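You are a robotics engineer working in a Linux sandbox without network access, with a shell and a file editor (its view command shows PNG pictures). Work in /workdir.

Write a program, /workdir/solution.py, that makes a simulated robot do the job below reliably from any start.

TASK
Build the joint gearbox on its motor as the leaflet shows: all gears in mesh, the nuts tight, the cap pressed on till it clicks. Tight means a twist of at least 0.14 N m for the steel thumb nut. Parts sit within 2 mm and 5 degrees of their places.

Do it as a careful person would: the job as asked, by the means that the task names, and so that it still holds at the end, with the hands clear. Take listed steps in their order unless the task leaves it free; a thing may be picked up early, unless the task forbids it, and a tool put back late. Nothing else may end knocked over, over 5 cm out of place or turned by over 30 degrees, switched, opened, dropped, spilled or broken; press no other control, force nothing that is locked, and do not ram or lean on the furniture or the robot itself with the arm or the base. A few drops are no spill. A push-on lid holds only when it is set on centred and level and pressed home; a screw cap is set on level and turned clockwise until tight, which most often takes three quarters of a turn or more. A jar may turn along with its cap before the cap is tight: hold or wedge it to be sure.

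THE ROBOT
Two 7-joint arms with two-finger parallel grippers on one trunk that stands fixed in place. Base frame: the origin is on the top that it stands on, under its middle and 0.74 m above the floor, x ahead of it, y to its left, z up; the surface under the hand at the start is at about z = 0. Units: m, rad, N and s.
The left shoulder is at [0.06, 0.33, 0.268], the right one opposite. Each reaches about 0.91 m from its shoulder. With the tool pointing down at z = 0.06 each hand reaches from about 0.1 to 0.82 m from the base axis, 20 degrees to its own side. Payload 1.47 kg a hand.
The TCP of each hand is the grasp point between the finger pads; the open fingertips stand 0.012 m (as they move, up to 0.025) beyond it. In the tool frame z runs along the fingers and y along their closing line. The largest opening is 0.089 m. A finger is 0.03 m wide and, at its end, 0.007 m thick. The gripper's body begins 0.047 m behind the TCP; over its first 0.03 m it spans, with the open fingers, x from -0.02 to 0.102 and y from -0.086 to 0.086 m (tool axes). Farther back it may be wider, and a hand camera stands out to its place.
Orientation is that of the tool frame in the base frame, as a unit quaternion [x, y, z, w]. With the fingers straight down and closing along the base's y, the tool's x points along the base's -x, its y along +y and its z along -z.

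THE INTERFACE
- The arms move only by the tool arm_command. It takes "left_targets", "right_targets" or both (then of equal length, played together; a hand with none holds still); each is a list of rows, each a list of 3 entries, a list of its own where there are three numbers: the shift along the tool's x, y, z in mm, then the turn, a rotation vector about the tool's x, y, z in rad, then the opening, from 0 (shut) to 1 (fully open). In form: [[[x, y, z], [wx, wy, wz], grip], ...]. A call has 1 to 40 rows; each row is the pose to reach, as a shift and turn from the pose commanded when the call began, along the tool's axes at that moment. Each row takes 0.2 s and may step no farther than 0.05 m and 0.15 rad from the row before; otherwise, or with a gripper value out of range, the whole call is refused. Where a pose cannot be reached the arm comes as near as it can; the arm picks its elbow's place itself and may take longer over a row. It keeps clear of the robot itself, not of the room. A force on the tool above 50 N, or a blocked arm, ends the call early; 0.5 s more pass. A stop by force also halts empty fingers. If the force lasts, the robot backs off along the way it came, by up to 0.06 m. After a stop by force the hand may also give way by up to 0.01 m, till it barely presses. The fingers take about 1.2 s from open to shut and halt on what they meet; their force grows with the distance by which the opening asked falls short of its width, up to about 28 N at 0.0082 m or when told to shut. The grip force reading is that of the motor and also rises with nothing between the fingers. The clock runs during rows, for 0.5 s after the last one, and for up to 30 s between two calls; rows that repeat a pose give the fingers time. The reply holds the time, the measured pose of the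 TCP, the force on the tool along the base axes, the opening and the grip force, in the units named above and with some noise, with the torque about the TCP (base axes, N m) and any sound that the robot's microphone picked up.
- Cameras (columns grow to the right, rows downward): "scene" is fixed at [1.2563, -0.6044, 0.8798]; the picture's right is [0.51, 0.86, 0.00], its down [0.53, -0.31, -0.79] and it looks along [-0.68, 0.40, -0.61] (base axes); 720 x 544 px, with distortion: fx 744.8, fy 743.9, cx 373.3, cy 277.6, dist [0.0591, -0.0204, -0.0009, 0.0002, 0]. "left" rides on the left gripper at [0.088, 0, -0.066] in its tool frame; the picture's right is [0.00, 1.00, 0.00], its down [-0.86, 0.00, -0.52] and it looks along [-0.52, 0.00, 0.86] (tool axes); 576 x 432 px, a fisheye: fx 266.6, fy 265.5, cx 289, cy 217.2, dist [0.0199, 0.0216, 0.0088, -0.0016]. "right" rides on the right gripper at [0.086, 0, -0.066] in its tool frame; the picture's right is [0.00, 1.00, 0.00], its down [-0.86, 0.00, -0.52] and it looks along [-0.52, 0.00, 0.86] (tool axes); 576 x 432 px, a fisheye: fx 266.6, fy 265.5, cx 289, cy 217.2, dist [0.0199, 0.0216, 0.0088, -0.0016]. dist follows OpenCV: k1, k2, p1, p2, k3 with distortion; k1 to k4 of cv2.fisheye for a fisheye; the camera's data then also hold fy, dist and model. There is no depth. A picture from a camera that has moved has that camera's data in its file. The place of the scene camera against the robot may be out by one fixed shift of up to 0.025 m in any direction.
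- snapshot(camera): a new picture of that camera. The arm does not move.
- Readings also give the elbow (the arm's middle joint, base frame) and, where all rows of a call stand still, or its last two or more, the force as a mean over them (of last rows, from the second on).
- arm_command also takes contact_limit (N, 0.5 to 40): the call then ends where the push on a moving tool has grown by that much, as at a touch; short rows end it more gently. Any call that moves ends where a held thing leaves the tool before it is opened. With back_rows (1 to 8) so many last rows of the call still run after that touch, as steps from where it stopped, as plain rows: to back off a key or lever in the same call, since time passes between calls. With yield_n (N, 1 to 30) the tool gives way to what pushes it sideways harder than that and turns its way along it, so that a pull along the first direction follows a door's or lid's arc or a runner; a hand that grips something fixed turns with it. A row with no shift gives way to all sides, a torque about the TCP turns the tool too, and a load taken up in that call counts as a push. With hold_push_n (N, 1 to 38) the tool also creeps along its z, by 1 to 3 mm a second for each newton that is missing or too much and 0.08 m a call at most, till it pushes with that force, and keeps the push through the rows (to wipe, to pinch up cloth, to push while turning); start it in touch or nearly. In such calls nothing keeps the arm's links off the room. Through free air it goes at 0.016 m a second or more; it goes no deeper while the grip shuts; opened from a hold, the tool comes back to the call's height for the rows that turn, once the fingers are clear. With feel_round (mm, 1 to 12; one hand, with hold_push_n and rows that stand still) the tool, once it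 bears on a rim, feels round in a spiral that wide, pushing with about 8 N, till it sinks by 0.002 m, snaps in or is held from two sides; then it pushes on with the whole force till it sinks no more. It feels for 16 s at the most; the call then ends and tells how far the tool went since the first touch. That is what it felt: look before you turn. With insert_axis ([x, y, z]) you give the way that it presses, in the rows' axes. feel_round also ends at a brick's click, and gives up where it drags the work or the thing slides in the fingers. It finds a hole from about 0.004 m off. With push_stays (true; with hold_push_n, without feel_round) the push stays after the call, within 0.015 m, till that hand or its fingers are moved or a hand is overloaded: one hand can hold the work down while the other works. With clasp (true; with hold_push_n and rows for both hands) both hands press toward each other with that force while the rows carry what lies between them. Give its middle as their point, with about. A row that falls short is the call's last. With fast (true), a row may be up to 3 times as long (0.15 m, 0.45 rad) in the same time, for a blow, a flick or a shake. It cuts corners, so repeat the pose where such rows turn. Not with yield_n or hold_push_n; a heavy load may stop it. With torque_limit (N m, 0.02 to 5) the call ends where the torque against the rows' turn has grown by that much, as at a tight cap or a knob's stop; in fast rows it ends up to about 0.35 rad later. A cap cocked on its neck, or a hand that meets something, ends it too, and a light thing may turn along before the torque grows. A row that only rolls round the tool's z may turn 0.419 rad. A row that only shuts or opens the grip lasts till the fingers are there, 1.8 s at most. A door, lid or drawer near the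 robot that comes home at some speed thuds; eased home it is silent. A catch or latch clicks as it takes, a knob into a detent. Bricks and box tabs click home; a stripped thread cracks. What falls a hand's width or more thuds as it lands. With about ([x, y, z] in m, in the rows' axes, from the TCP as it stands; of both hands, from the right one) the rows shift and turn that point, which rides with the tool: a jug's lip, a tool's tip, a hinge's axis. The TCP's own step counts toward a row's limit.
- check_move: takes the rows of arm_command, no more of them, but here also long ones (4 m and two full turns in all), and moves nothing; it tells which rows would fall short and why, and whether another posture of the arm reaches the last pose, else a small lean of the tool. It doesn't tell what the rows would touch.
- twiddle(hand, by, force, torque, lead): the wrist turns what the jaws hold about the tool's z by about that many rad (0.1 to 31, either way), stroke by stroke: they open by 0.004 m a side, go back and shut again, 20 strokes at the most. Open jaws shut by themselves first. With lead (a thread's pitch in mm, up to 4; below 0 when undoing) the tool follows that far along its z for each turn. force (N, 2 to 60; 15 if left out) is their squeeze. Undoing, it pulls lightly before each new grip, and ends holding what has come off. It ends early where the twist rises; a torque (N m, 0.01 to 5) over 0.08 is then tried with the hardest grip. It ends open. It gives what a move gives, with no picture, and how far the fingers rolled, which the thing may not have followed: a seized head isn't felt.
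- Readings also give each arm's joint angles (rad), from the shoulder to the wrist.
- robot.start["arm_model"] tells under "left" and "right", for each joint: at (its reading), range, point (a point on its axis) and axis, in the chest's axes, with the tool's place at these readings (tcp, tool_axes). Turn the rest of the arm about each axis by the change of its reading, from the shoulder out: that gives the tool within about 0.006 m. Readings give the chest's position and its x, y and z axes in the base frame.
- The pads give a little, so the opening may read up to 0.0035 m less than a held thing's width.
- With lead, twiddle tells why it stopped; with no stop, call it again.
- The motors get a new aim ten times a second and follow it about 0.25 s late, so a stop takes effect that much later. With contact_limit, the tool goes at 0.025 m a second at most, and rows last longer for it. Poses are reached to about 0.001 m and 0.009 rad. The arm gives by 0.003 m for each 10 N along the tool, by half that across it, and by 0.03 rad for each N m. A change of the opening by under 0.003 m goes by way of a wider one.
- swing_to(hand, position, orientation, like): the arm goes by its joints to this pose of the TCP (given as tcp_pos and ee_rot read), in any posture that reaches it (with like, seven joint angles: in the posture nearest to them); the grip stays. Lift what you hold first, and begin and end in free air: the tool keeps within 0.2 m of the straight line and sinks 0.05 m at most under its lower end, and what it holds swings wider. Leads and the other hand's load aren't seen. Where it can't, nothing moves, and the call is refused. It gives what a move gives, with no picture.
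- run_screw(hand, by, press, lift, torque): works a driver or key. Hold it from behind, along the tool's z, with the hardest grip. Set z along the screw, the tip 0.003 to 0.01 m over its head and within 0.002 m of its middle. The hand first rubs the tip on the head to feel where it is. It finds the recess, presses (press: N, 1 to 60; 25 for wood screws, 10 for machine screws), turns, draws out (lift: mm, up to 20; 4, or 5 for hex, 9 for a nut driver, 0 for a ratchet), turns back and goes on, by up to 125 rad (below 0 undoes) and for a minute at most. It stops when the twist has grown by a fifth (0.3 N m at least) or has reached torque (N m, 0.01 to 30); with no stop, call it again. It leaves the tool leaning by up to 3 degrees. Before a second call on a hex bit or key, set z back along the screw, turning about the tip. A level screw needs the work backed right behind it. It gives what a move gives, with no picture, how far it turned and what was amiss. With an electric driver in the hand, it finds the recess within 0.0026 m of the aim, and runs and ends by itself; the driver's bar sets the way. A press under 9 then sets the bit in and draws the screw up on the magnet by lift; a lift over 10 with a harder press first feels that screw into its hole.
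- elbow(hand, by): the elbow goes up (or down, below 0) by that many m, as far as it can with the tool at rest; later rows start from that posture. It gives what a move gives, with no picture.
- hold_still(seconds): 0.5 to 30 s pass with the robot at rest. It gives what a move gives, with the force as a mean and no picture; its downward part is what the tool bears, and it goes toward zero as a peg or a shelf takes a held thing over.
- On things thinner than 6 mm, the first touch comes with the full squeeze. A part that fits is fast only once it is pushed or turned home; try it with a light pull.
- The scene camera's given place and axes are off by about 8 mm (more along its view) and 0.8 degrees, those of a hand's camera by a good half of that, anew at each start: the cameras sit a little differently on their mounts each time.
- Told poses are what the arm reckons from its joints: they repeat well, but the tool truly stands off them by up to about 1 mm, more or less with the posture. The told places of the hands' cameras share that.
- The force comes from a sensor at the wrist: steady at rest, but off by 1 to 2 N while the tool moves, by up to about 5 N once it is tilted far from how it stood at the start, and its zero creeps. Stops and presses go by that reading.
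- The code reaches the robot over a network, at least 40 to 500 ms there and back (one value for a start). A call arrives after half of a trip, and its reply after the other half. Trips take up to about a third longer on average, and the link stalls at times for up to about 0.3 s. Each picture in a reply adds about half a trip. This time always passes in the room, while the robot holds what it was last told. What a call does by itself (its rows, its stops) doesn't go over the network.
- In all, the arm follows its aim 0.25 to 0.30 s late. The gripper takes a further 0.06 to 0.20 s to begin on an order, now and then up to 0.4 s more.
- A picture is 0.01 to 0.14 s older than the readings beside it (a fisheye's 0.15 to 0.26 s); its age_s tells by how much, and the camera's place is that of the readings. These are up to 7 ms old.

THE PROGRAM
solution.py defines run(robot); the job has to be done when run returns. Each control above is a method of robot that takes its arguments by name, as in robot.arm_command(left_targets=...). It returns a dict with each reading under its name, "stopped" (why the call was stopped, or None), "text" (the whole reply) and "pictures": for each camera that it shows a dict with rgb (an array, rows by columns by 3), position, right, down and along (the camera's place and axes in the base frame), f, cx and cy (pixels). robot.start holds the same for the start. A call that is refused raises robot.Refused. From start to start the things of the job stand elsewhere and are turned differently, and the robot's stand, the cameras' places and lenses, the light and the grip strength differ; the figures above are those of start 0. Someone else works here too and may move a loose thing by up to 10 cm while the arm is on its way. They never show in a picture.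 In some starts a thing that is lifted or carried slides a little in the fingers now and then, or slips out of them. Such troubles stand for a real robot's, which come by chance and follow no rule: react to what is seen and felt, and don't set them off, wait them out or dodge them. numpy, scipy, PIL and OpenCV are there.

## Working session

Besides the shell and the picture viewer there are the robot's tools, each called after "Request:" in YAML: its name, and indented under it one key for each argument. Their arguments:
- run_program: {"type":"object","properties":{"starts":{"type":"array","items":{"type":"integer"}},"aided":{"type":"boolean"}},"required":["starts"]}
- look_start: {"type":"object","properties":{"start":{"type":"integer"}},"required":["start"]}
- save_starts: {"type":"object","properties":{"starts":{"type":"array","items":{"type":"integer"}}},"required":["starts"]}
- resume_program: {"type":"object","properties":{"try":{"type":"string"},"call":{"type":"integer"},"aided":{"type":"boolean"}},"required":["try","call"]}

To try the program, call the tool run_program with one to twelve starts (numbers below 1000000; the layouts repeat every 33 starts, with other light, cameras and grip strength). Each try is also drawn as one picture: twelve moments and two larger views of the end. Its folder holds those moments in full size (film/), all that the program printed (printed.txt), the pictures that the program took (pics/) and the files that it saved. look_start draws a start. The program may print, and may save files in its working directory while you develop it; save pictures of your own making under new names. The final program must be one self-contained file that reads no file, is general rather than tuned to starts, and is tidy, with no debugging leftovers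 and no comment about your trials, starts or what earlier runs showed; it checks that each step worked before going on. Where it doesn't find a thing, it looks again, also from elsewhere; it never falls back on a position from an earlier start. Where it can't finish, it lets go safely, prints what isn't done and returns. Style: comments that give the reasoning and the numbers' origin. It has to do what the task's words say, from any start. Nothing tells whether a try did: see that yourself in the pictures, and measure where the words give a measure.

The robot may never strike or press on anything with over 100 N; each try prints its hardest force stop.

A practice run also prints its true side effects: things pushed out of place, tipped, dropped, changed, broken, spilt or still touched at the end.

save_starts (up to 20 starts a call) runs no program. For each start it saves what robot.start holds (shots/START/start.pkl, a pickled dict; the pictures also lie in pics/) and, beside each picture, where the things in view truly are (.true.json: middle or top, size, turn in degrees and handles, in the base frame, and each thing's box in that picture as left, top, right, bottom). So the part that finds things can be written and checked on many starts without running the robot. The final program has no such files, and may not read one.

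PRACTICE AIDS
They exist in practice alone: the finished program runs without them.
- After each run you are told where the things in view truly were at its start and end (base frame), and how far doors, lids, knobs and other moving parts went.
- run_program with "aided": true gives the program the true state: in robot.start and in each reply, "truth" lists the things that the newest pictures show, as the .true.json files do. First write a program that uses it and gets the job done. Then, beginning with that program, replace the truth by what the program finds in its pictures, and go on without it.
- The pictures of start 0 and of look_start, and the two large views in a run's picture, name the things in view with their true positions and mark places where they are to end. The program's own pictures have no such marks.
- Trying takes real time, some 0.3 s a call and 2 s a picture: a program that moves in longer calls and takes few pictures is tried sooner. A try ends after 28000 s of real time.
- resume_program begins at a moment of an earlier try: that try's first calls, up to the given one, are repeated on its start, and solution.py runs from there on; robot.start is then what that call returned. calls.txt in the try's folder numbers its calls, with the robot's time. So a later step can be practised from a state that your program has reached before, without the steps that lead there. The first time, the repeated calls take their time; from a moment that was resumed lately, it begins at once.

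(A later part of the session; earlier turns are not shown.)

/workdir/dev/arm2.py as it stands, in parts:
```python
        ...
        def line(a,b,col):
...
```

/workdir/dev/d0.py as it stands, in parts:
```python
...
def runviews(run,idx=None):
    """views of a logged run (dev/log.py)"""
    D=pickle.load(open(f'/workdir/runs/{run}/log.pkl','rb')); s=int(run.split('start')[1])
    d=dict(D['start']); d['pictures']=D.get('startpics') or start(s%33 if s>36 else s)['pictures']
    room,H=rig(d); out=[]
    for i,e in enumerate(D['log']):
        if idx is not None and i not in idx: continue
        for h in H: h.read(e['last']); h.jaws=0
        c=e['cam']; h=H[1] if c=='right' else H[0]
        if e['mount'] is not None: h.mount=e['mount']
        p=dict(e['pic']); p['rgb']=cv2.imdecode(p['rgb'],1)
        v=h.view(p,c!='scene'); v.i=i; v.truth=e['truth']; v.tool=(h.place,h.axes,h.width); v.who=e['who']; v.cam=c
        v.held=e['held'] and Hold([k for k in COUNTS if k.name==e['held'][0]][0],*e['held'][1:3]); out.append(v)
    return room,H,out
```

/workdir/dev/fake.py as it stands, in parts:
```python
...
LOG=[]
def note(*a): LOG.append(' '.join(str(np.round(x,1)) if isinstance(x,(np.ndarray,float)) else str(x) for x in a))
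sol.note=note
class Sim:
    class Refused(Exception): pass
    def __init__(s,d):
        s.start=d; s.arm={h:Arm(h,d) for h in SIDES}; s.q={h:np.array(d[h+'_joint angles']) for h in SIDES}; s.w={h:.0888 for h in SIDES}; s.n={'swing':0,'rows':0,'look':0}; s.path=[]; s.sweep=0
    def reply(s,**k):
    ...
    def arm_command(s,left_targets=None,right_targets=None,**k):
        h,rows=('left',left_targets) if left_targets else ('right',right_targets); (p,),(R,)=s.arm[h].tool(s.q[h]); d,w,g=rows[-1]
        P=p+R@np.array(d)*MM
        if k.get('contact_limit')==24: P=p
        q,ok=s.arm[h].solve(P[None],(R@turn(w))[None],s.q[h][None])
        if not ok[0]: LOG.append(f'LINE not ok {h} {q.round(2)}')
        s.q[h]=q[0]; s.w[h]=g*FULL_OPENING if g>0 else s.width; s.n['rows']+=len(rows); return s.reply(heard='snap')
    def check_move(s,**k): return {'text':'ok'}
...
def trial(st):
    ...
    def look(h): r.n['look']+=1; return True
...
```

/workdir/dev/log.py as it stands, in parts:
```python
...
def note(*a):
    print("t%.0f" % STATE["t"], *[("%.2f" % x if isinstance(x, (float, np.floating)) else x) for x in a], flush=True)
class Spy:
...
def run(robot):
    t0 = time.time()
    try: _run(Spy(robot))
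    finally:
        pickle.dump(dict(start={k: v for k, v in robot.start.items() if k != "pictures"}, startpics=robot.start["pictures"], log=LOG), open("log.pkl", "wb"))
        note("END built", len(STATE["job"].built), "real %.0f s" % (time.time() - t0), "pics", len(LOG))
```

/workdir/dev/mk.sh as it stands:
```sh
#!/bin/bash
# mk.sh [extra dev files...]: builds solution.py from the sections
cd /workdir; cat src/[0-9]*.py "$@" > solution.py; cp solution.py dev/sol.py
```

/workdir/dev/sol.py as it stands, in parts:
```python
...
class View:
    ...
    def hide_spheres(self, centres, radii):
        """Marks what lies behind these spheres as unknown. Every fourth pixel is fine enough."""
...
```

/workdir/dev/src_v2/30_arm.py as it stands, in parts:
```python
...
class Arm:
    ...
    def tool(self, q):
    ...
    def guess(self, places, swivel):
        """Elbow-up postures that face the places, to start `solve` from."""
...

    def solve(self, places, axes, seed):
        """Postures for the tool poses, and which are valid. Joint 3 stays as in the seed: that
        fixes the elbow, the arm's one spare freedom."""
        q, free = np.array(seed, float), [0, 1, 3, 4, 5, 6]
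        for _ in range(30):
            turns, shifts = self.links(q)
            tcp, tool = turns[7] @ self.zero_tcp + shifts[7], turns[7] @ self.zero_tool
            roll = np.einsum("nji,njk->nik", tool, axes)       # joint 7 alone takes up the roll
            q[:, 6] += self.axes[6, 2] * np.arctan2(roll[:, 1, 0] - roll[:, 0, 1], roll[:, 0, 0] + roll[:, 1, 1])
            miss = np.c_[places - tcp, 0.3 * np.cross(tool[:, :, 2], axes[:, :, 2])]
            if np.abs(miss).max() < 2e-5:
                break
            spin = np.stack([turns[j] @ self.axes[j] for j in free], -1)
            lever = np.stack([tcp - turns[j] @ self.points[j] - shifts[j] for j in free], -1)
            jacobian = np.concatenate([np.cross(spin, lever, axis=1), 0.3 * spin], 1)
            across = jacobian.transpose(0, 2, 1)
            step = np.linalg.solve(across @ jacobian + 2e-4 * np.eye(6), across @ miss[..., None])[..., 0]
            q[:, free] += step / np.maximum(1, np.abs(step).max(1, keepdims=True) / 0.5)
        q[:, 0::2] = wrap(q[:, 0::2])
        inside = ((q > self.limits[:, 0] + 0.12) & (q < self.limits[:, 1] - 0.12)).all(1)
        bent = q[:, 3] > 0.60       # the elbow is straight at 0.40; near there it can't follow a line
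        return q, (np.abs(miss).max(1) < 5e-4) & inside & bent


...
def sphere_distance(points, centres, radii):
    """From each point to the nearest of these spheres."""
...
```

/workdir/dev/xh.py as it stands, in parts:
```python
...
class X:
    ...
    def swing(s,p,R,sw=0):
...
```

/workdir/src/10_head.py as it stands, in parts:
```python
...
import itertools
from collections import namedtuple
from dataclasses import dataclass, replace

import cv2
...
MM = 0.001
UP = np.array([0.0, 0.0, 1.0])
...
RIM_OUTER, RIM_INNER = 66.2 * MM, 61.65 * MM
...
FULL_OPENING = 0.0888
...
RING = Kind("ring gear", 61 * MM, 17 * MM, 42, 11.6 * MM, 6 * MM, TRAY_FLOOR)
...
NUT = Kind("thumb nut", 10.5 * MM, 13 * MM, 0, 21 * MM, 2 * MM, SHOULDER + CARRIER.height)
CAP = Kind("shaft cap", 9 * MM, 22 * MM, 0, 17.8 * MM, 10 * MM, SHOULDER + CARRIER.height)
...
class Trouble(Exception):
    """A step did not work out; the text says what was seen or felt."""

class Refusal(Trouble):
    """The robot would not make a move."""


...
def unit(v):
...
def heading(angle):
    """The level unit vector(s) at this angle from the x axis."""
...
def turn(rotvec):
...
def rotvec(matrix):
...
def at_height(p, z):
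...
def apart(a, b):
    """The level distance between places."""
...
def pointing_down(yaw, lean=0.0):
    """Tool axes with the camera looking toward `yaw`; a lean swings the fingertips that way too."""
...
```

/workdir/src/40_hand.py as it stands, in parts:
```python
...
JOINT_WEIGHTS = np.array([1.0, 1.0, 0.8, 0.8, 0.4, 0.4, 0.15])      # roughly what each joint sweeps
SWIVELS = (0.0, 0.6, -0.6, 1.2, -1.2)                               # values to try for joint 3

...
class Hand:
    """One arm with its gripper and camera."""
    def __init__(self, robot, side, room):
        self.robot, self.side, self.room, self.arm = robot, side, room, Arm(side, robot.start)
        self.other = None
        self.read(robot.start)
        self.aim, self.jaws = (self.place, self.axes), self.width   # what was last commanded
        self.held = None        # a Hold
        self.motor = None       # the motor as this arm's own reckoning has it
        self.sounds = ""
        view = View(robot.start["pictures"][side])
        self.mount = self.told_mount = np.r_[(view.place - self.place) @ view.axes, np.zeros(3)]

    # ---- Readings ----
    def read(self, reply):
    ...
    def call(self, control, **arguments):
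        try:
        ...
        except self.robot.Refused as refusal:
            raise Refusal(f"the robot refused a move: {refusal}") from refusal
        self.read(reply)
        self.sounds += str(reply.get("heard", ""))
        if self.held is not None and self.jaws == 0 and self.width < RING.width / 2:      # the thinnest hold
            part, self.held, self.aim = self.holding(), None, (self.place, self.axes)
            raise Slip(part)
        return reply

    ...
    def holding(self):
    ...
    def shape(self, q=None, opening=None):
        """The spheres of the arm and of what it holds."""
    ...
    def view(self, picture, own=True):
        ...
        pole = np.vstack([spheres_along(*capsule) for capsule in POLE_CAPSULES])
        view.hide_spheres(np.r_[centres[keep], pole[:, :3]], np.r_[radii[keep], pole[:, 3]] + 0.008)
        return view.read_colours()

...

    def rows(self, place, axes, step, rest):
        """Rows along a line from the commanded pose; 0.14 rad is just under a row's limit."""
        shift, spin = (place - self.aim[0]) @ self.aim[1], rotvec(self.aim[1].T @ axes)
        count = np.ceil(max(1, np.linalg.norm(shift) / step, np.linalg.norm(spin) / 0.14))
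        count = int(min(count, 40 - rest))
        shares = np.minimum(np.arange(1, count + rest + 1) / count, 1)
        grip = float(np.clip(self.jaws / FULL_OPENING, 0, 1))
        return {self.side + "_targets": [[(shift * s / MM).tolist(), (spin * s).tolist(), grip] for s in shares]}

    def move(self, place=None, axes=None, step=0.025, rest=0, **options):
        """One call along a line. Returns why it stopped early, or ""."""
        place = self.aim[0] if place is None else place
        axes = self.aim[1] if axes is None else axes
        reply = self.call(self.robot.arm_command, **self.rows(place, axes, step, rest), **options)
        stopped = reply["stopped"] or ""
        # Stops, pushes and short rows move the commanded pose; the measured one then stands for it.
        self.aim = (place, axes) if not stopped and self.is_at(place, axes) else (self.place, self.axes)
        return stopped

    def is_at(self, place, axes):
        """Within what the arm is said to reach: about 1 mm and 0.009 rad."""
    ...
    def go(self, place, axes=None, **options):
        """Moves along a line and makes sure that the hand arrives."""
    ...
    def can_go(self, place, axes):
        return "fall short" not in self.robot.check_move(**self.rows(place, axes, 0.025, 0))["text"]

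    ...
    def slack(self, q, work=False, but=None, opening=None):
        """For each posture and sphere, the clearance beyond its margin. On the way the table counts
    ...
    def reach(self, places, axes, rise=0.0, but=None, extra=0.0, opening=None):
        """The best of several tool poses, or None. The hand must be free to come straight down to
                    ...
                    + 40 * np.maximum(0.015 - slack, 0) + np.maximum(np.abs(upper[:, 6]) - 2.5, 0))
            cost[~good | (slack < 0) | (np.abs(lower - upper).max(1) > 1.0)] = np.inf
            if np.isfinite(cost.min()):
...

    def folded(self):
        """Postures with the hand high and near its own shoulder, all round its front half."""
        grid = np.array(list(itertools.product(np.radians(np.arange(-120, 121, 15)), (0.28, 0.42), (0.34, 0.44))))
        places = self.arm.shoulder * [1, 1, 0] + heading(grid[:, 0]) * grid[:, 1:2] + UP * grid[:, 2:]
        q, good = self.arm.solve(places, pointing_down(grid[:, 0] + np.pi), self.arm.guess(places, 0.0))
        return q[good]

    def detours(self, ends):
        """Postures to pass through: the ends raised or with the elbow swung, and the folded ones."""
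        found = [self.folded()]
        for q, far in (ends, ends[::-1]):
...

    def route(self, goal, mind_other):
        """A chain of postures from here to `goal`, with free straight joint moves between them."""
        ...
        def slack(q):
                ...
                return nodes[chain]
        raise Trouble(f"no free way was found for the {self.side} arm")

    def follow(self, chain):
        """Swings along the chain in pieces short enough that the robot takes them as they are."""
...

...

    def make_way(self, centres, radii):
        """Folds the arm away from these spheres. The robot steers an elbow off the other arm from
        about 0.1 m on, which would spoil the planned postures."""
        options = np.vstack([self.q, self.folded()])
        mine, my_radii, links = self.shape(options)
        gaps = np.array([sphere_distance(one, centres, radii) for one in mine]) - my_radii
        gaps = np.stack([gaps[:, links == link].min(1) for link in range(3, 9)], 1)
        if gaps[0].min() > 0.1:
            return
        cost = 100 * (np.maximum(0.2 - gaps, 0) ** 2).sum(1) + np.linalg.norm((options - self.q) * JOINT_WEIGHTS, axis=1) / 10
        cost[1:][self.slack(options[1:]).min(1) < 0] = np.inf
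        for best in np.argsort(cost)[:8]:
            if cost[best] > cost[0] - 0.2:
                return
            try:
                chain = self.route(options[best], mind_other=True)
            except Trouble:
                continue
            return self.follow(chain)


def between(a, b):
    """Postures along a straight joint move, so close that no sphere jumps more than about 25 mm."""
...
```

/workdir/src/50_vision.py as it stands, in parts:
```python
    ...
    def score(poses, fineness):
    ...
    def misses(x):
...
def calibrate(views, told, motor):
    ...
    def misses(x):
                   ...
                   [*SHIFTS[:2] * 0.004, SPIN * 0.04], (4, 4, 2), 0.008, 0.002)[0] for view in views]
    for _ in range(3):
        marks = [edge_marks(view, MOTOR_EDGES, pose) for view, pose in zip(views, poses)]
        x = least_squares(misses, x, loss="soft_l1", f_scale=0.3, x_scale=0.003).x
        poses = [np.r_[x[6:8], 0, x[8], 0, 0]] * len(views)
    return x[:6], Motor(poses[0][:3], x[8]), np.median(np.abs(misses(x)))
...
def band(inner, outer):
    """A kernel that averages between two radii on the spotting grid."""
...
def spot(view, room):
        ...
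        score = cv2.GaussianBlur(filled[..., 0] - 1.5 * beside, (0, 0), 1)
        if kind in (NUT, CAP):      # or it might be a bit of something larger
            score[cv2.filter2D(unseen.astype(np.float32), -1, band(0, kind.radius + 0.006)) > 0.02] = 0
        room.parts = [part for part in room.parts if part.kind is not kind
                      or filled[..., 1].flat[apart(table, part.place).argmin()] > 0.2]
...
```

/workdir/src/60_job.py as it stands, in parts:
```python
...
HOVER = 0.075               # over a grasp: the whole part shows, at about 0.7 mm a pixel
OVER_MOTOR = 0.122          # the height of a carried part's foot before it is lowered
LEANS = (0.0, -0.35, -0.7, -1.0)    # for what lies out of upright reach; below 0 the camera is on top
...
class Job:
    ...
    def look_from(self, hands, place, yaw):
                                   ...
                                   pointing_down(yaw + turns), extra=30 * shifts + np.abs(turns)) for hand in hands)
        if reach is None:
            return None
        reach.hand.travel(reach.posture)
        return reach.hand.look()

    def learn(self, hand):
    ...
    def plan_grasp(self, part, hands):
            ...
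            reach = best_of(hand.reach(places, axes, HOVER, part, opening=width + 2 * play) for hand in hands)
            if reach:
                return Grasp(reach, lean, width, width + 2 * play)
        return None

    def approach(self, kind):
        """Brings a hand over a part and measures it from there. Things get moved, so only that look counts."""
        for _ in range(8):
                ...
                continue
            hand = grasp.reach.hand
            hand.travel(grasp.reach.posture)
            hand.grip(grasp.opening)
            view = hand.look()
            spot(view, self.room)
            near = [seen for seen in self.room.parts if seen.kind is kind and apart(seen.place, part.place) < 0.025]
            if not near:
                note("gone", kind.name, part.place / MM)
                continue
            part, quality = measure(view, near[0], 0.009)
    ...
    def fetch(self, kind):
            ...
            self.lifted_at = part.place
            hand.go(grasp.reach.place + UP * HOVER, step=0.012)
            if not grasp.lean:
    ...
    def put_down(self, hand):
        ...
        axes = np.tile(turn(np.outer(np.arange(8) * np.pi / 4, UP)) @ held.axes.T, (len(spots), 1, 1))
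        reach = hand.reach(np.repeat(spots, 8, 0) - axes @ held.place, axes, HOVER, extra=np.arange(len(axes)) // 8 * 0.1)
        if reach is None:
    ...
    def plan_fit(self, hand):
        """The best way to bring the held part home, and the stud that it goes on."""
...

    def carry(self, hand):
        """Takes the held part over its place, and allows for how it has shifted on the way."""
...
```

```bash
cd /workdir; python - <<'EOF'
p='src/40_hand.py'; s=open(p).read()
s=s.replace('''        self.sounds = ""
''','''        self.sounds = ""
        self.dead_ends = []     # postures to which no way was found
        self.folded = self.arm.folded()
''',1)
s=s.replace('''raise Refusal(f"the robot refused a move: {refusal}") from refusal''','''raise NoWay(f"the robot refused a move: {refusal}") from refusal''')
s=s.replace('''        if self.held is not None and self.jaws == 0 and self.width < RING.width / 2:      # the thinnest hold
''','''        if self.held and ("left the tool" in (reply["stopped"] or "") or self.width < RING.width / 2):
''')
s=s.replace('''    def rows(self, place, axes, step, rest):
        """Rows along a line from the commanded pose; 0.14 rad is just under a row's limit."""
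        shift, spin = (place - self.aim[0]) @ self.aim[1], rotvec(self.aim[1].T @ axes)
        count = np.ceil(max(1, np.linalg.norm(shift) / step, np.linalg.norm(spin) / 0.14))
        count = int(min(count, 40 - rest))
        shares = np.minimum(np.arange(1, count + rest + 1) / count, 1)
        grip = float(np.clip(self.jaws / FULL_OPENING, 0, 1))
        return {self.side + "_targets": [[(shift * s / MM).tolist(), (spin * s).tolist(), grip] for s in shares]}

    def move(self, place=None, axes=None, step=0.025, rest=0, **options):
        """One call along a line. Returns why it stopped early, or ""."""
        place = self.aim[0] if place is None else place
        axes = self.aim[1] if axes is None else axes
        reply = self.call(self.robot.arm_command, **self.rows(place, axes, step, rest), **options)
        stopped = reply["stopped"] or ""
        # Stops, pushes and short rows move the commanded pose; the measured one then stands for it.
        self.aim = (place, axes) if not stopped and self.is_at(place, axes) else (self.place, self.axes)
        return stopped
''','''    def line(self, place, axes, step, rest=0):
        """Tool poses along a line from the commanded one, and `rest` more at its end."""
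        shift, spin = place - self.aim[0], rotvec(self.aim[1].T @ axes)
        count = np.ceil(max(1, np.linalg.norm(shift) / step, np.linalg.norm(spin) / ROW_TURN))
        count = int(min(count, 40 - rest))
        shares = np.minimum(np.arange(1, count + rest + 1) / count, 1)[:, None]
        return self.aim[0] + shares * shift, self.aim[1] @ turn(shares * spin)

    def rows(self, places, axes):
        shifts, spins = (places - self.aim[0]) @ self.aim[1] / MM, rotvec(self.aim[1].T @ axes)
        grip = float(np.clip(self.jaws / FULL_OPENING, 0, 1))
        return {self.side + "_targets": [[shift, spin, grip] for shift, spin in zip(shifts.tolist(), spins.tolist())]}

    def play(self, places, axes, **options):
        """One call through these tool poses. Returns why it stopped early, or ""."""
        stopped = self.call(self.robot.arm_command, **self.rows(places, axes), **options)["stopped"] or ""
        # Stops, pushes and short rows move the commanded pose; the measured one then stands for it.
        arrived = not stopped and self.is_at(places[-1], axes[-1])
        self.aim = (places[-1], axes[-1]) if arrived else (self.place, self.axes)
        return stopped

    def move(self, place=None, axes=None, step=0.025, rest=0, **options):
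        place = self.aim[0] if place is None else place
        axes = self.aim[1] if axes is None else axes
        return self.play(*self.line(place, axes, step, rest), **options)
''')
s=s.replace('''self.robot.check_move(**self.rows(place, axes, 0.025, 0))''','''self.robot.check_move(**self.rows(*self.line(place, axes, 0.025)))''')
a=s.index('    def folded(self):'); b=s.index('    def detours(')
s=s[:a]+s[b:]
s=s.replace("found = [self.folded()]","found = [self.folded[self.folded[:, 2] == 0]]")
s=s.replace("options = np.vstack([self.q, self.folded()])","options = np.vstack([self.q, self.folded])")
s=s.replace('''            cost[~good | (slack < 0)''','''            for posture in self.dead_ends:
                cost += 2 * (np.abs(upper - posture).max(1) < 0.4)
            cost[~good | (slack < 0)''')
s=s.replace('raise Trouble(f"no free way was found','raise NoWay(f"no free way was found')
a=s.index('    def follow(self, chain):'); b=s.index('    def make_way(')
s=s[:a]+'''    def swing(self, q):
        (place,), (axes,) = self.arm.tool(q)
        reply = self.call(self.robot.swing_to, hand=self.side, position=place.tolist(),
                          orientation=Rotation.from_matrix(axes).as_quat().tolist(), like=q.tolist())
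        self.aim = (place, axes) if self.is_at(place, axes) else (self.place, self.axes)
        if reply["stopped"] or np.linalg.norm(self.place - place) > 0.01:
            raise Trouble(f"the {self.side} arm did not finish a swing: {reply['stopped']}")

    def follow(self, chain):
        """Swings along the chain in pieces short enough that the robot takes them as they are."""
        for a, b in zip(chain, chain[1:]):
            for q in np.linspace(a, b, 2 + int(np.abs(b - a)[:4].max() / 0.9))[1:]:
                self.swing(q)

    def glide(self, chain):
        """Follows the chain at 0.1 m/s, as a swing would fling a part that comes loose. Rows leave
        the elbow to the robot, so between calls it is put back if it has strayed."""
        postures = np.vstack([between(a, b) for a, b in zip(chain, chain[1:])])
        places, axes = self.arm.tool(postures)
        steps = np.max([np.linalg.norm(np.diff(places, axis=0), axis=1) / 0.02,
                        np.linalg.norm(rotvec(axes[:-1].transpose(0, 2, 1) @ axes[1:]), axis=1) / (0.9 * ROW_TURN),
                        np.abs(np.diff(postures[:, 2])) / 0.04], 0)
        progress = np.r_[0, np.cumsum(steps + 1e-6)]
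        marks = np.linspace(0, progress[-1], 2 + int(progress[-1]))[1:]
        postures = np.transpose([np.interp(marks, progress, joint) for joint in postures.T])
        for some in np.array_split(postures, 1 + len(postures) // 13):
            stopped = self.play(*self.arm.tool(some))
            if stopped:
                raise Trouble(f"the {self.side} arm was stopped on its way: {stopped}")
            note("glide", len(some), self.q - some[-1], "%.2f" % np.linalg.norm((self.q - some[-1]) * JOINT_WEIGHTS))
            if np.linalg.norm((self.q - some[-1]) * JOINT_WEIGHTS) > 0.25:
                self.swing(some[-1])

    def travel(self, goal):
        """Goes to a posture, after the other arm has made way if it must."""
        try:
            chain = self.route(goal, mind_other=False)
            swept = np.vstack([between(a, b)[::3] for a, b in zip(chain, chain[1:])] + [goal])
            centres, radii, links = self.shape(swept)
            keep = (links >= 3) & (radii > 0.015)
            self.other.make_way(centres[:, keep].reshape(-1, 3), np.tile(radii[keep], len(swept)))
            self.set_out(goal)
        except NoWay:
            self.dead_ends.append(goal)
            raise

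    def set_out(self, goal):
        """Where the robot refuses, it may want more free air round the hand than this plan does."""
        go_along = self.glide if self.held else self.follow
        try:
            go_along(self.route(goal, mind_other=True))
        except NoWay:
            self.move(self.place + UP * 0.05)
            go_along(self.route(goal, mind_other=True))

'''+s[b:]
s=s.replace('''        mine, my_radii, links = self.shape(options)
        gaps = np.array([sphere_distance(one, centres, radii) for one in mine]) - my_radii
        gaps = np.stack([gaps[:, links == link].min(1) for link in range(3, 9)], 1)
        if gaps[0].min() > 0.1:
            return
''','''        options = options[np.r_[True, self.slack(self.folded).min(1) > 0]]
        mine, my_radii, links = self.shape(options)
        if (sphere_distance(mine[0], centres, radii) - my_radii)[links >= 3].min() > 0.1:
            return
        gaps = np.array([sphere_distance(one, centres, radii) for one in mine]) - my_radii
        gaps = np.stack([gaps[:, links == link].min(1) for link in range(3, 9)], 1)
''')
s=s.replace('''        cost[1:][self.slack(options[1:]).min(1) < 0] = np.inf
''','')
s=s.replace('''            try:
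                chain = self.route(options[best], mind_other=True)
            except Trouble:
                continue
            return self.follow(chain)
''','''            with suppress(NoWay):
                return self.set_out(options[best])
''')
s=s.replace('''SWIVELS = ''','''ROW_TURN = 0.14                                                     # just under a row's limit
SWIVELS = ''',1)
s=s.replace('''        view.hide_spheres(np.r_[centres[keep], pole[:, :3]], np.r_[radii[keep], pole[:, 3]] + 0.008)''','''        view.hide_spheres(np.r_[centres[keep], pole[:, :3]], np.r_[radii[keep] + 0.008, pole[:, 3] + 0.004])''')
open(p,'w').write(s)

p='src/30_arm.py'; s=open(p).read()
s=s.replace('''    def solve(self, places, axes, seed):''','''    def folded(self):
        """Postures with the hand high and near the shoulder, all round its front half."""
        angles, radii, heights, swivels = np.array(list(itertools.product(
            np.radians(np.arange(-120, 121, 15)), (0.28, 0.42), (0.34, 0.44), (0.0, 0.7, -0.7)))).T
        places = at_height(self.shoulder, 0) + heading(angles) * radii[:, None] + np.outer(heights, UP)
        q, good = self.solve(places, pointing_down(angles + np.pi), self.guess(places, swivels))
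        return q[good]

    def solve(self, places, axes, seed):''')
open(p,'w').write(s)

p='src/10_head.py'; s=open(p).read()
s=s.replace('''class Refusal(Trouble):
    """The robot would not make a move."""''','''class NoWay(Trouble):
    """No way was found for a move, or the robot would not make it."""''')
s=s.replace("from collections import namedtuple\n","from collections import namedtuple\nfrom contextlib import suppress\n")
open(p,'w').write(s)

p='src/50_vision.py'; s=open(p).read()
s=s.replace('''        if kind in (NUT, CAP):      # or it might be a bit of something larger
            score[cv2.filter2D(unseen.astype(np.float32), -1, band(0, kind.radius + 0.006)) > 0.02] = 0
''','''        if kind in (NUT, CAP):      # or it might be a bit of something larger
            score -= 3 * cv2.filter2D(unseen.astype(np.float32), -1, band(0, kind.radius + 0.006))
''')
open(p,'w').write(s)

p='src/60_job.py'; s=open(p).read()
s=s.replace('''        if reach is None:
            return None
        reach.hand.travel(reach.posture)
        return reach.hand.look()
''','''        if reach:
            with suppress(NoWay):
                reach.hand.travel(reach.posture)
                return reach.hand.look()
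        return None
''')
s=s.replace('''            hand = grasp.reach.hand
            hand.travel(grasp.reach.posture)
            hand.grip(grasp.opening)
            view = hand.look()
''','''            hand = grasp.reach.hand
            try:
                hand.travel(grasp.reach.posture)
            except NoWay:
                self.misses.append(part)
                continue
            hand.grip(grasp.opening)
            view = hand.look()
''')
s=s.replace("hand.go(grasp.reach.place + UP * HOVER, step=0.012)","hand.go(grasp.reach.place + UP * LIFT, step=0.012)")
s=s.replace('''OVER_MOTOR =''','''LIFT = 0.05                 # of a carried part: over all others, yet no long way to fall
OVER_MOTOR =''',1)
s=s.replace("axes @ held.place, axes, HOVER, extra=","axes @ held.place, axes, LIFT, extra=")
s=s.replace('''        for _ in range(3):
            hand.travel(self.plan_fit(hand)[0].posture)
            view = hand.look()
''','''        reach, _ = self.plan_fit(hand)
        self.bring_near(hand, reach)
        for _ in range(3):
            hand.travel(reach.posture)
            view = hand.look()
''')
s=s.replace('''    def carry(self, hand):''','''    def bring_near(self, hand, reach):
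        """Stays low as far as the motor's side, if there is such a way."""
        part, middle = hand.holding(), self.room.motor.middle
        side = middle + unit(at_height(part.place - middle, 0)) * (RIM_OUTER + part.kind.radius + 0.035)
        place = side + UP * LIFT - reach.axes @ hand.held.place
        (posture,), (good,) = hand.arm.solve(place[None], reach.axes[None], reach.posture[None])
        if good and apart(part.place, middle) > apart(side, middle) and hand.slack(posture).min() > 0:
            with suppress(NoWay):
                hand.travel(posture)

    def carry(self, hand):''')
open(p,'w').write(s)

p='dev/log.py'; s=open(p).read()
s=s.replace('''def note(*a):
''','''def note(*a):
    if a[0] == "TROUBLE":
        j = STATE["job"]; r = j.room
        STATE.setdefault("troubles", []).append(dict(t=STATE["t"], pic=len(LOG), last=STATE["last"], motor=r.motor and vars(r.motor), leaflet=r.leaflet, wall=r.wall, doubt=r.doubt,
            parts=[(p.kind.name, p.pose, p.trust) for p in r.parts], trace=traceback.format_exc()))
''')
s=s.replace("log=LOG)","log=LOG, troubles=STATE.get('troubles'))")
open(p,'w').write(s)
p='dev/fake.py'; s=open(p).read()
s=s.replace('''        q,ok=s.arm[h].solve(P[None],(R@turn(w))[None],s.q[h][None])
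''','''        q=s.q[h][None]
        for d_,w_,_ in rows[:-1]:
            if not k: q,ok=s.arm[h].solve((p+R@np.array(d_)*MM)[None],(R@turn(w_))[None],q)
        q,ok=s.arm[h].solve(P[None],(R@turn(w))[None],q)
''')
open(p,'w').write(s)
EOF
dev/mk.sh; cd dev; OMP_NUM_THREADS=1 python fake.py 0 3 7 21 5 2 | grep -v "is built"; python - <<'EOF'
import fake
fake.trial(5); print('\n'.join(l for l in fake.LOG if l.startswith('glide') or l.startswith('measured'))[:1800])
EOF
```

```text
0 seen 10 built 10 {'swing': 35, 'rows': 871, 'look': 59} sweep 42 3s llllllrrrrr [['right', 'thumb', '-0.4']] rooms ['3.1', '2.8', '1.6', '3.5', '2.5', '3.9', '3.5', '5.5', '3.5', '3.8']
3 seen 10 built 10 {'swing': 40, 'rows': 1066, 'look': 65} sweep 57 3s rllllllllrllll [['left', 'planet', '-0.7'], ['left', 'planet', '-0.7'], ['left', 'sun', '-0.4'], ['left', 'thumb', '-0.4']] rooms ['3.1', '3.5', '1.6', '1.6', '2.3', '3.9', '9.9', '9.9', '3.5', '3.8']
7 seen 10 built 10 {'swing': 42, 'rows': 826, 'look': 59} sweep 56 33s lllrlllrrrl [['right', 'thumb', '-0.7']] rooms ['7.7', '3.5', '1.6', '2.7', '1.3', '3.9', '3.5', '9.9', '4.3', '3.8'] LINE not ok right [[ 0.26  0.2   0.    0.69  0.    2.23 -0.  ]] LINE not ok right [[ 0.26  0.32  0.    0.27  0.    2.49 -0.  ]] LINE not ok right [[ 0.26  0.35  0.    0.27  0.    2.47 -0.  ]] LINE not ok right [[ 0.26  0.37  0.    0.31  0.    2.43 -0.  ]]
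21 seen 10 built 10 {'swing': 39, 'rows': 840, 'look': 59} sweep 45 2s lllllrlllll [['left', 'planet', '-0.4']] rooms ['5.0', '3.4', '1.5', '0.8', '2.5', '3.9', '9.9', '3.5', '5.5', '3.8']
5 seen 10 built 10 {'swing': 37, 'rows': 945, 'look': 61} sweep 50 3s lllllllllrrl [['left', 'planet', '-0.4'], ['left', 'planet', '-0.7']] rooms ['5.0', '2.8', '1.4', '2.2', '2.5', '3.9', '9.9', '3.5', '9.9', '3.8']
2 seen 10 built 10 {'swing': 43, 'rows': 946, 'look': 61} sweep 51 3s lllllrrllrll [['right', 'carrier', '-0.4'], ['left', 'shaft', '-0.7']] rooms ['3.1', '2.0', '2.8', '2.8', '2.3', '5.2', '9.9', '3.5', '5.5', '3.8']
The gearbox is built.
5 seen 10 built 10 {'swing': 37, 'rows': 945, 'look': 61} sweep 50 3s lllllllllrrl [['left', 'planet', '-0.4'], ['left', 'planet', '-0.7']] rooms ['5.0', '2.8', '1.4', '2.2', '2.5', '3.9', '9.9', '3.5', '9.9', '3.8']
measured left ring gear [364. 430.   0.] -22.0 1.0 lean 0.0
glide 12 [ 0. -0.  0.  0. -0. -0.  0.] 0.00
glide 12 [ 0. -0.  0.  0. -0. -0.  0.] 0.00
measured left planet gear [325. 556.   0.] 7.0 1.0 lean 0.0
glide 7 [ 0. -0.  0.  0. -0. -0.  0.] 0.00
glide 6 [ 0. -0.  0.  0. -0. -0.  0.] 0.00
glide 11 [ 0. -0.  0.  0. -0. -0.  0.] 0.00
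measured left planet gear [239. 432.   0.] 122.0 1.0 lean -0.4
glide 7 [-0. -0.  0.  0.  0. -0. -0.] 0.00
glide 6 [-0. -0.  0.  0.  0. -0. -0.] 0.00
measured left planet gear [470. 520.   0.] 45.0 1.0 lean 0.0
glide 9 [ 0. -0.  0.  0. -0. -0.  0.] 0.00
glide 9 [ 0. -0.  0.  0. -0. -0.  0.] 0.00
glide 8 [ 0. -0.  0.  0. -0. -0.  0.] 0.00
glide 12 [ 0. -0.  0.  0. -0. -0.  0.] 0.00
measured left planet gear [179. 282.   0.] -138.0 1.0 lean -0.7
glide 9 [-0. -0.  0.  0. -0. -0.  0.] 0.00
glide 9 [-0. -0.  0.  0. -0. -0.  0.] 0.00
glide 9 [-0. -0.  0.  0. -0. -0. -0.] 0.00
measured left planet gear [500. 400.   0.] -45.0 1.0 lean 0.0
glide 11 [-0. -0.  0.  0.  0. -0. -0.] 0.00
glide 10 [-0. -0.  0.  0.  0. -0. -0.] 0.00
glide 10 [-0. -0.  0.  0.  0. -0. -0.] 0.00
glide 10 [-0. -0.  0.  0.  0. -0. -0.] 0.00
measured left sun gear [239. 543.   0.] -115.0 1.0 lean 0.0
glide 7 [ 0. -0.  0.  0. -0.  0.  0.] 0.00
glide 7 [ 0. -0.  0.  0. -0.  0.  0.] 0.00
glide 10 [ 0. -0.  0.  0. -0. -0.  0.] 0.00
measured left carrier plate [434.  30.  14.] -5.0 1.0 lean 0.0
glide 10 [-0. -0.  0.  0.  0. -0. -0.] 0.00
glide 10 [-0. -0.  0.  0.  0. -0. -0.] 0.00
measured left thumb nut [252. -66.   0.] 101.0 1.0 lean 0.0
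glide 11 [-0. -0.  0.  0.  0. -0. -0.] 0.00
glide 8 [-0. -0.  0.  0.  0. -0. -0.] 0.00
measured right thumb nut [236. 213.   0.] 34.0 1.0 lean 0.0
glide 11 [-0. -0.  0.  0.  0. -0. -0.] 0.00
measured right thumb nut [218. 100.   0.] 3.0 1.0 lean 0
```

```bash
cd /workdir; python - <<'EOF'
p='src/40_hand.py'; s=open(p).read()
s=s.replace('''        go_along = self.glide if self.held else self.follow
        try:
            go_along(self.route(goal, mind_other=True))
        except NoWay:
            self.move(self.place + UP * 0.05)
            go_along(self.route(goal, mind_other=True))
''','''        go_along, chain = self.glide if self.held else self.follow, self.route(goal, mind_other=True)
        try:
            go_along(chain)
        except NoWay:
            self.move(at_height(self.place, np.clip(0.22, self.place[2], self.place[2] + 0.07)))
            go_along(self.route(goal, mind_other=True))
''')
open(p,'w').write(s)
EOF
dev/mk.sh; cd dev; python - <<'EOF'
import fake,time
from fake import *
_r=Hand.route
def route(h,g,mind_other):
    t=time.time()
    try: return _r(h,g,mind_other)
    except Trouble: print(h.side,'no route',mind_other,h.place,h.q,h.arm.tool(g)[0],g,h.other.place,round(time.time()-t,1)); raise
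Hand.route=route
fake.trial(7)
EOF
```

```text
right no route True [ 0.466 -0.221  0.44 ] [ 0.261 -0.128  0.     1.569  0.     1.701 -0.   ] [[-0.049 -0.736  0.44 ]] [-1.025 -0.175 -0.7    1.567 -0.114  1.708  0.1  ] [ 0.375 -0.071  0.077] 2.5
right no route True [ 0.466 -0.221  0.44 ] [ 0.261 -0.128  0.     1.569  0.     1.701 -0.   ] [[-0.049 -0.736  0.34 ]] [-1.023 -0.271 -0.7    1.929 -0.175  1.425  0.154] [ 0.375 -0.071  0.077] 1.9
right no route True [ 0.466 -0.221  0.44 ] [ 0.261 -0.128  0.     1.569  0.     1.701 -0.   ] [[-0.15  -0.694  0.44 ]] [-1.287 -0.175 -0.7    1.567 -0.114  1.708  0.1  ] [ 0.375 -0.071  0.077] 2.6
right no route True [ 0.466 -0.221  0.44 ] [ 0.261 -0.128  0.     1.569  0.     1.701 -0.   ] [[-0.15  -0.694  0.34 ]] [-1.284 -0.271 -0.7    1.929 -0.175  1.425  0.154] [ 0.375 -0.071  0.077] 2.3
right no route True [ 0.466 -0.221  0.44 ] [ 0.261 -0.128  0.     1.569  0.     1.701 -0.   ] [[ 0.06 -0.61  0.44]] [-1.571 -0.578  0.     1.947  0.     1.772 -0.   ] [ 0.375 -0.071  0.077] 2.9
right no route True [ 0.466 -0.221  0.44 ] [ 0.261 -0.128  0.     1.569  0.     1.701 -0.   ] [[ 0.06 -0.61  0.34]] [-1.571 -0.676  0.     2.306  0.     1.512 -0.   ] [ 0.375 -0.071  0.077] 2.7
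The gearbox is built.
7 seen 10 built 10 {'swing': 41, 'rows': 811, 'look': 59} sweep 55 17s lllrlllrrrl [['right', 'thumb', '-0.7']] rooms ['7.7', '3.5', '1.6', '2.7', '1.3', '3.9', '3.5', '9.9', '4.3', '3.8']
```

```bash
cd /workdir; python - <<'EOF'
p='src/40_hand.py'; s=open(p).read()
s=s.replace('''        for best in np.argsort(cost)[:8]:
            if cost[best] > cost[0] - 0.2:
                return
''','''        better = np.flatnonzero(cost < cost[0] - 0.2)
        least = min(self.slack(self.q).min(), 0) - 0.002
        roundabout = [self.slack(between(self.q, options[i])[::3]).min() < least for i in better]
        for best in better[np.argsort(cost[better] + roundabout)[:8]]:
''')
open(p,'w').write(s)
EOF
dev/mk.sh; cd dev; (OMP_NUM_THREADS=1 python fake.py $(seq 0 2 32) > /tmp/f0 &  OMP_NUM_THREADS=1 python fake.py $(seq 1 2 31) > /tmp/f1; wait); cat /tmp/f0 /tmp/f1 | grep -v "is built" | sed 's/rooms.*\]//; s/{.*}//' | cut -c1-200; sed -n '/def make_way/,/^def between/p' ../src/40_hand.py
```

```text
0 seen 10 built 10  sweep 42 2s llllllrrrrr [['right', 'thumb', '-0.4']] 
2 seen 10 built 10  sweep 50 4s lllllrrllrll [['right', 'carrier', '-0.4'], ['left', 'shaft', '-0.7']] 
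4 seen 10 built 10  sweep 47 3s rrrllllrrrrr [['left', 'carrier', '-0.4'], ['right', 'thumb', '-0.4']] 
6 seen 10 built 10  sweep 44 3s lllrrrrrrrrr [['right', 'sun', '-0.4'], ['right', 'thumb', '-0.4']] 
8 seen 10 built 10  sweep 50 3s llllllllllll [['left', 'sun', '-0.4'], ['left', 'thumb', '-0.7']] 
10 seen 10 built 10  sweep 47 3s rrrllrlllll [['right', 'ring', '-0.4']] 
12 seen 10 built 10  sweep 48 3s lrrllllrrrr [['left', 'planet', '-0.4']] 
14 seen 10 built 10  sweep 49 3s rrllrrrrrl [] 
16 seen 10 built 10  sweep 49 3s rrrrlllrrr [] 
18 seen 10 built 10  sweep 50 4s llllllllllrrr [['left', 'thumb', '-0.4'], ['left', 'thumb', '-0.4'], ['right', 'thumb', '-0.7']] 
20 seen 10 built 10  sweep 45 3s lrrrlrrrlr [] 
22 seen 10 built 10  sweep 47 3s rrrrrrrrrrrr [['right', 'carrier', '-0.4'], ['right', 'thumb', '-0.4']] 
24 seen 10 built 10  sweep 49 3s lllllllllllrr [['left', 'planet', '-0.4'], ['left', 'carrier', '-0.4'], ['left', 'thumb', '-0.7']] 
26 seen 10 built 10  sweep 55 4s llrlllllllrr [['left', 'planet', '-0.7'], ['left', 'sun', '-0.4']] 
28 seen 10 built 10  sweep 48 4s lrlllllrrrll [['left', 'planet', '-0.4'], ['left', 'shaft', '-0.4']] 
30 seen 10 built 10  sweep 46 3s rrrlllllllll [['right', 'planet', '-0.4'], ['left', 'shaft', '-0.7']] 
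32 seen 10 built 10  sweep 45 3s llllllllllrr [['left', 'carrier', '-0.4'], ['left', 'thumb', '-0.7']] 
1 seen 10 built 10  sweep 44 2s llllrrrrrrr [['right', 'sun', '-0.4']] 
3 seen 10 built 10  sweep 57 4s rllllllllrllll [['left', 'planet', '-0.7'], ['left', 'planet', '-0.7'], ['left', 'sun', '-0.4'], ['left', 'thumb', '-0.4']] 
5 seen 10 built 10  sweep 50 3s lllllllllrrl [['left', 'planet', '-0.4'], ['left', 'planet', '-0.7']] 
7 seen 10 built 10  sweep 55 3s lllrlllrrrl [['right', 'thumb', '-0.7']] 
9 seen 10 built 10  sweep 50 3s llrlllllrrrr [['left', 'carrier', '-0.4'], ['right', 'thumb', '-0.4']] 
11 seen 10 built 10  sweep 51 3s rrllllllrlr [['left', 'sun', '-0.4']] 
13 seen 10 built 10  sweep 50 3s llrrrrrrlrrrr [['right', 'planet', '-0.4'], ['right', 'carrier', '-0.4'], ['right', 'thumb', '-0.4']] 
15 seen 10 built 10  sweep 56 4s rlrrlllrrllll [['right', 'planet', '-0.4'], ['right', 'thumb', '-0.7'], ['left', 'shaft', '-0.4']] 
17 seen 10 built 10  sweep 54 4s llrllllllrr [['left', 'thumb', '-0.7']] 
19 seen 10 built 10  sweep 44 3s rrllrrrrlll [['right', 'sun', '-0.4']] 
21 seen 10 built 10  sweep 45 3s lllllrlllll [['left', 'planet', '-0.4']] 
23 seen 10 built 10  sweep 56 3s lllllllrrlll [['left', 'planet', '-0.7'], ['left', 'shaft', '-0.4']] 
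25 seen 10 built 10  sweep 49 3s rrlrrllllll [['right', 'planet', '-0.7']] 
27 seen 10 built 10  sweep 49 3s llllrrrrrrr [['right', 'sun', '-0.4']] 
29 seen 10 built 10  sweep 52 4s llrrlllrlllll [['left', 'carrier', '-0.4'], ['left', 'thumb', '-0.4'], ['left', 'shaft', '-0.7']] 
31 seen 10 built 10  sweep 44 3s llllllrrrrrrr [['right', 'thumb', '-0.4'], ['right', 'thumb', '-0.4'], ['right', 'shaft', '-0.4']] 
    def make_way(self, centres, radii):
        """Folds the arm away from these spheres. The robot steers an elbow off the other arm from
        about 0.1 m on, which would spoil the planned postures."""
        options = np.vstack([self.q, self.folded])
        options = options[np.r_[True, self.slack(self.folded).min(1) > 0]]
        mine, my_radii, links = self.shape(options)
        if (sphere_distance(mine[0], centres, radii) - my_radii)[links >= 3].min() > 0.1:
            return
        gaps = np.array([sphere_distance(one, centres, radii) for one in mine]) - my_radii
        gaps = np.stack([gaps[:, links == link].min(1) for link in range(3, 9)], 1)
        cost = 100 * (np.maximum(0.2 - gaps, 0) ** 2).sum(1) + np.linalg.norm((options - self.q) * JOINT_WEIGHTS, axis=1) / 10
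        better = np.flatnonzero(cost < cost[0] - 0.2)
        least = min(self.slack(self.q).min(), 0) - 0.002
        roundabout = [self.slack(between(self.q, options[i])[::3]).min() < least for i in better]
        for best in better[np.argsort(cost[better] + roundabout)[:8]]:
            with suppress(NoWay):
                return self.set_out(options[best])


def between(a, b):
```

```bash
cd /workdir; python - <<'EOF'
p='dev/log.py'; s=open(p).read()
s=s.replace('''    print("t%.0f" % STATE["t"], *[("%.2f" % x if isinstance(x, (float, np.floating)) else x) for x in a], flush=True)''','''    with open("notes.txt", "a") as f: print("t%.0f" % STATE["t"], *[("%.2f" % x if isinstance(x, (float, np.floating)) else x) for x in a], file=f)''')
open(p,'w').write(s)
EOF
dev/mk.sh dev/log.py; python -c "import ast;ast.parse(open('solution.py').read())"
```

```text
(no output)
```

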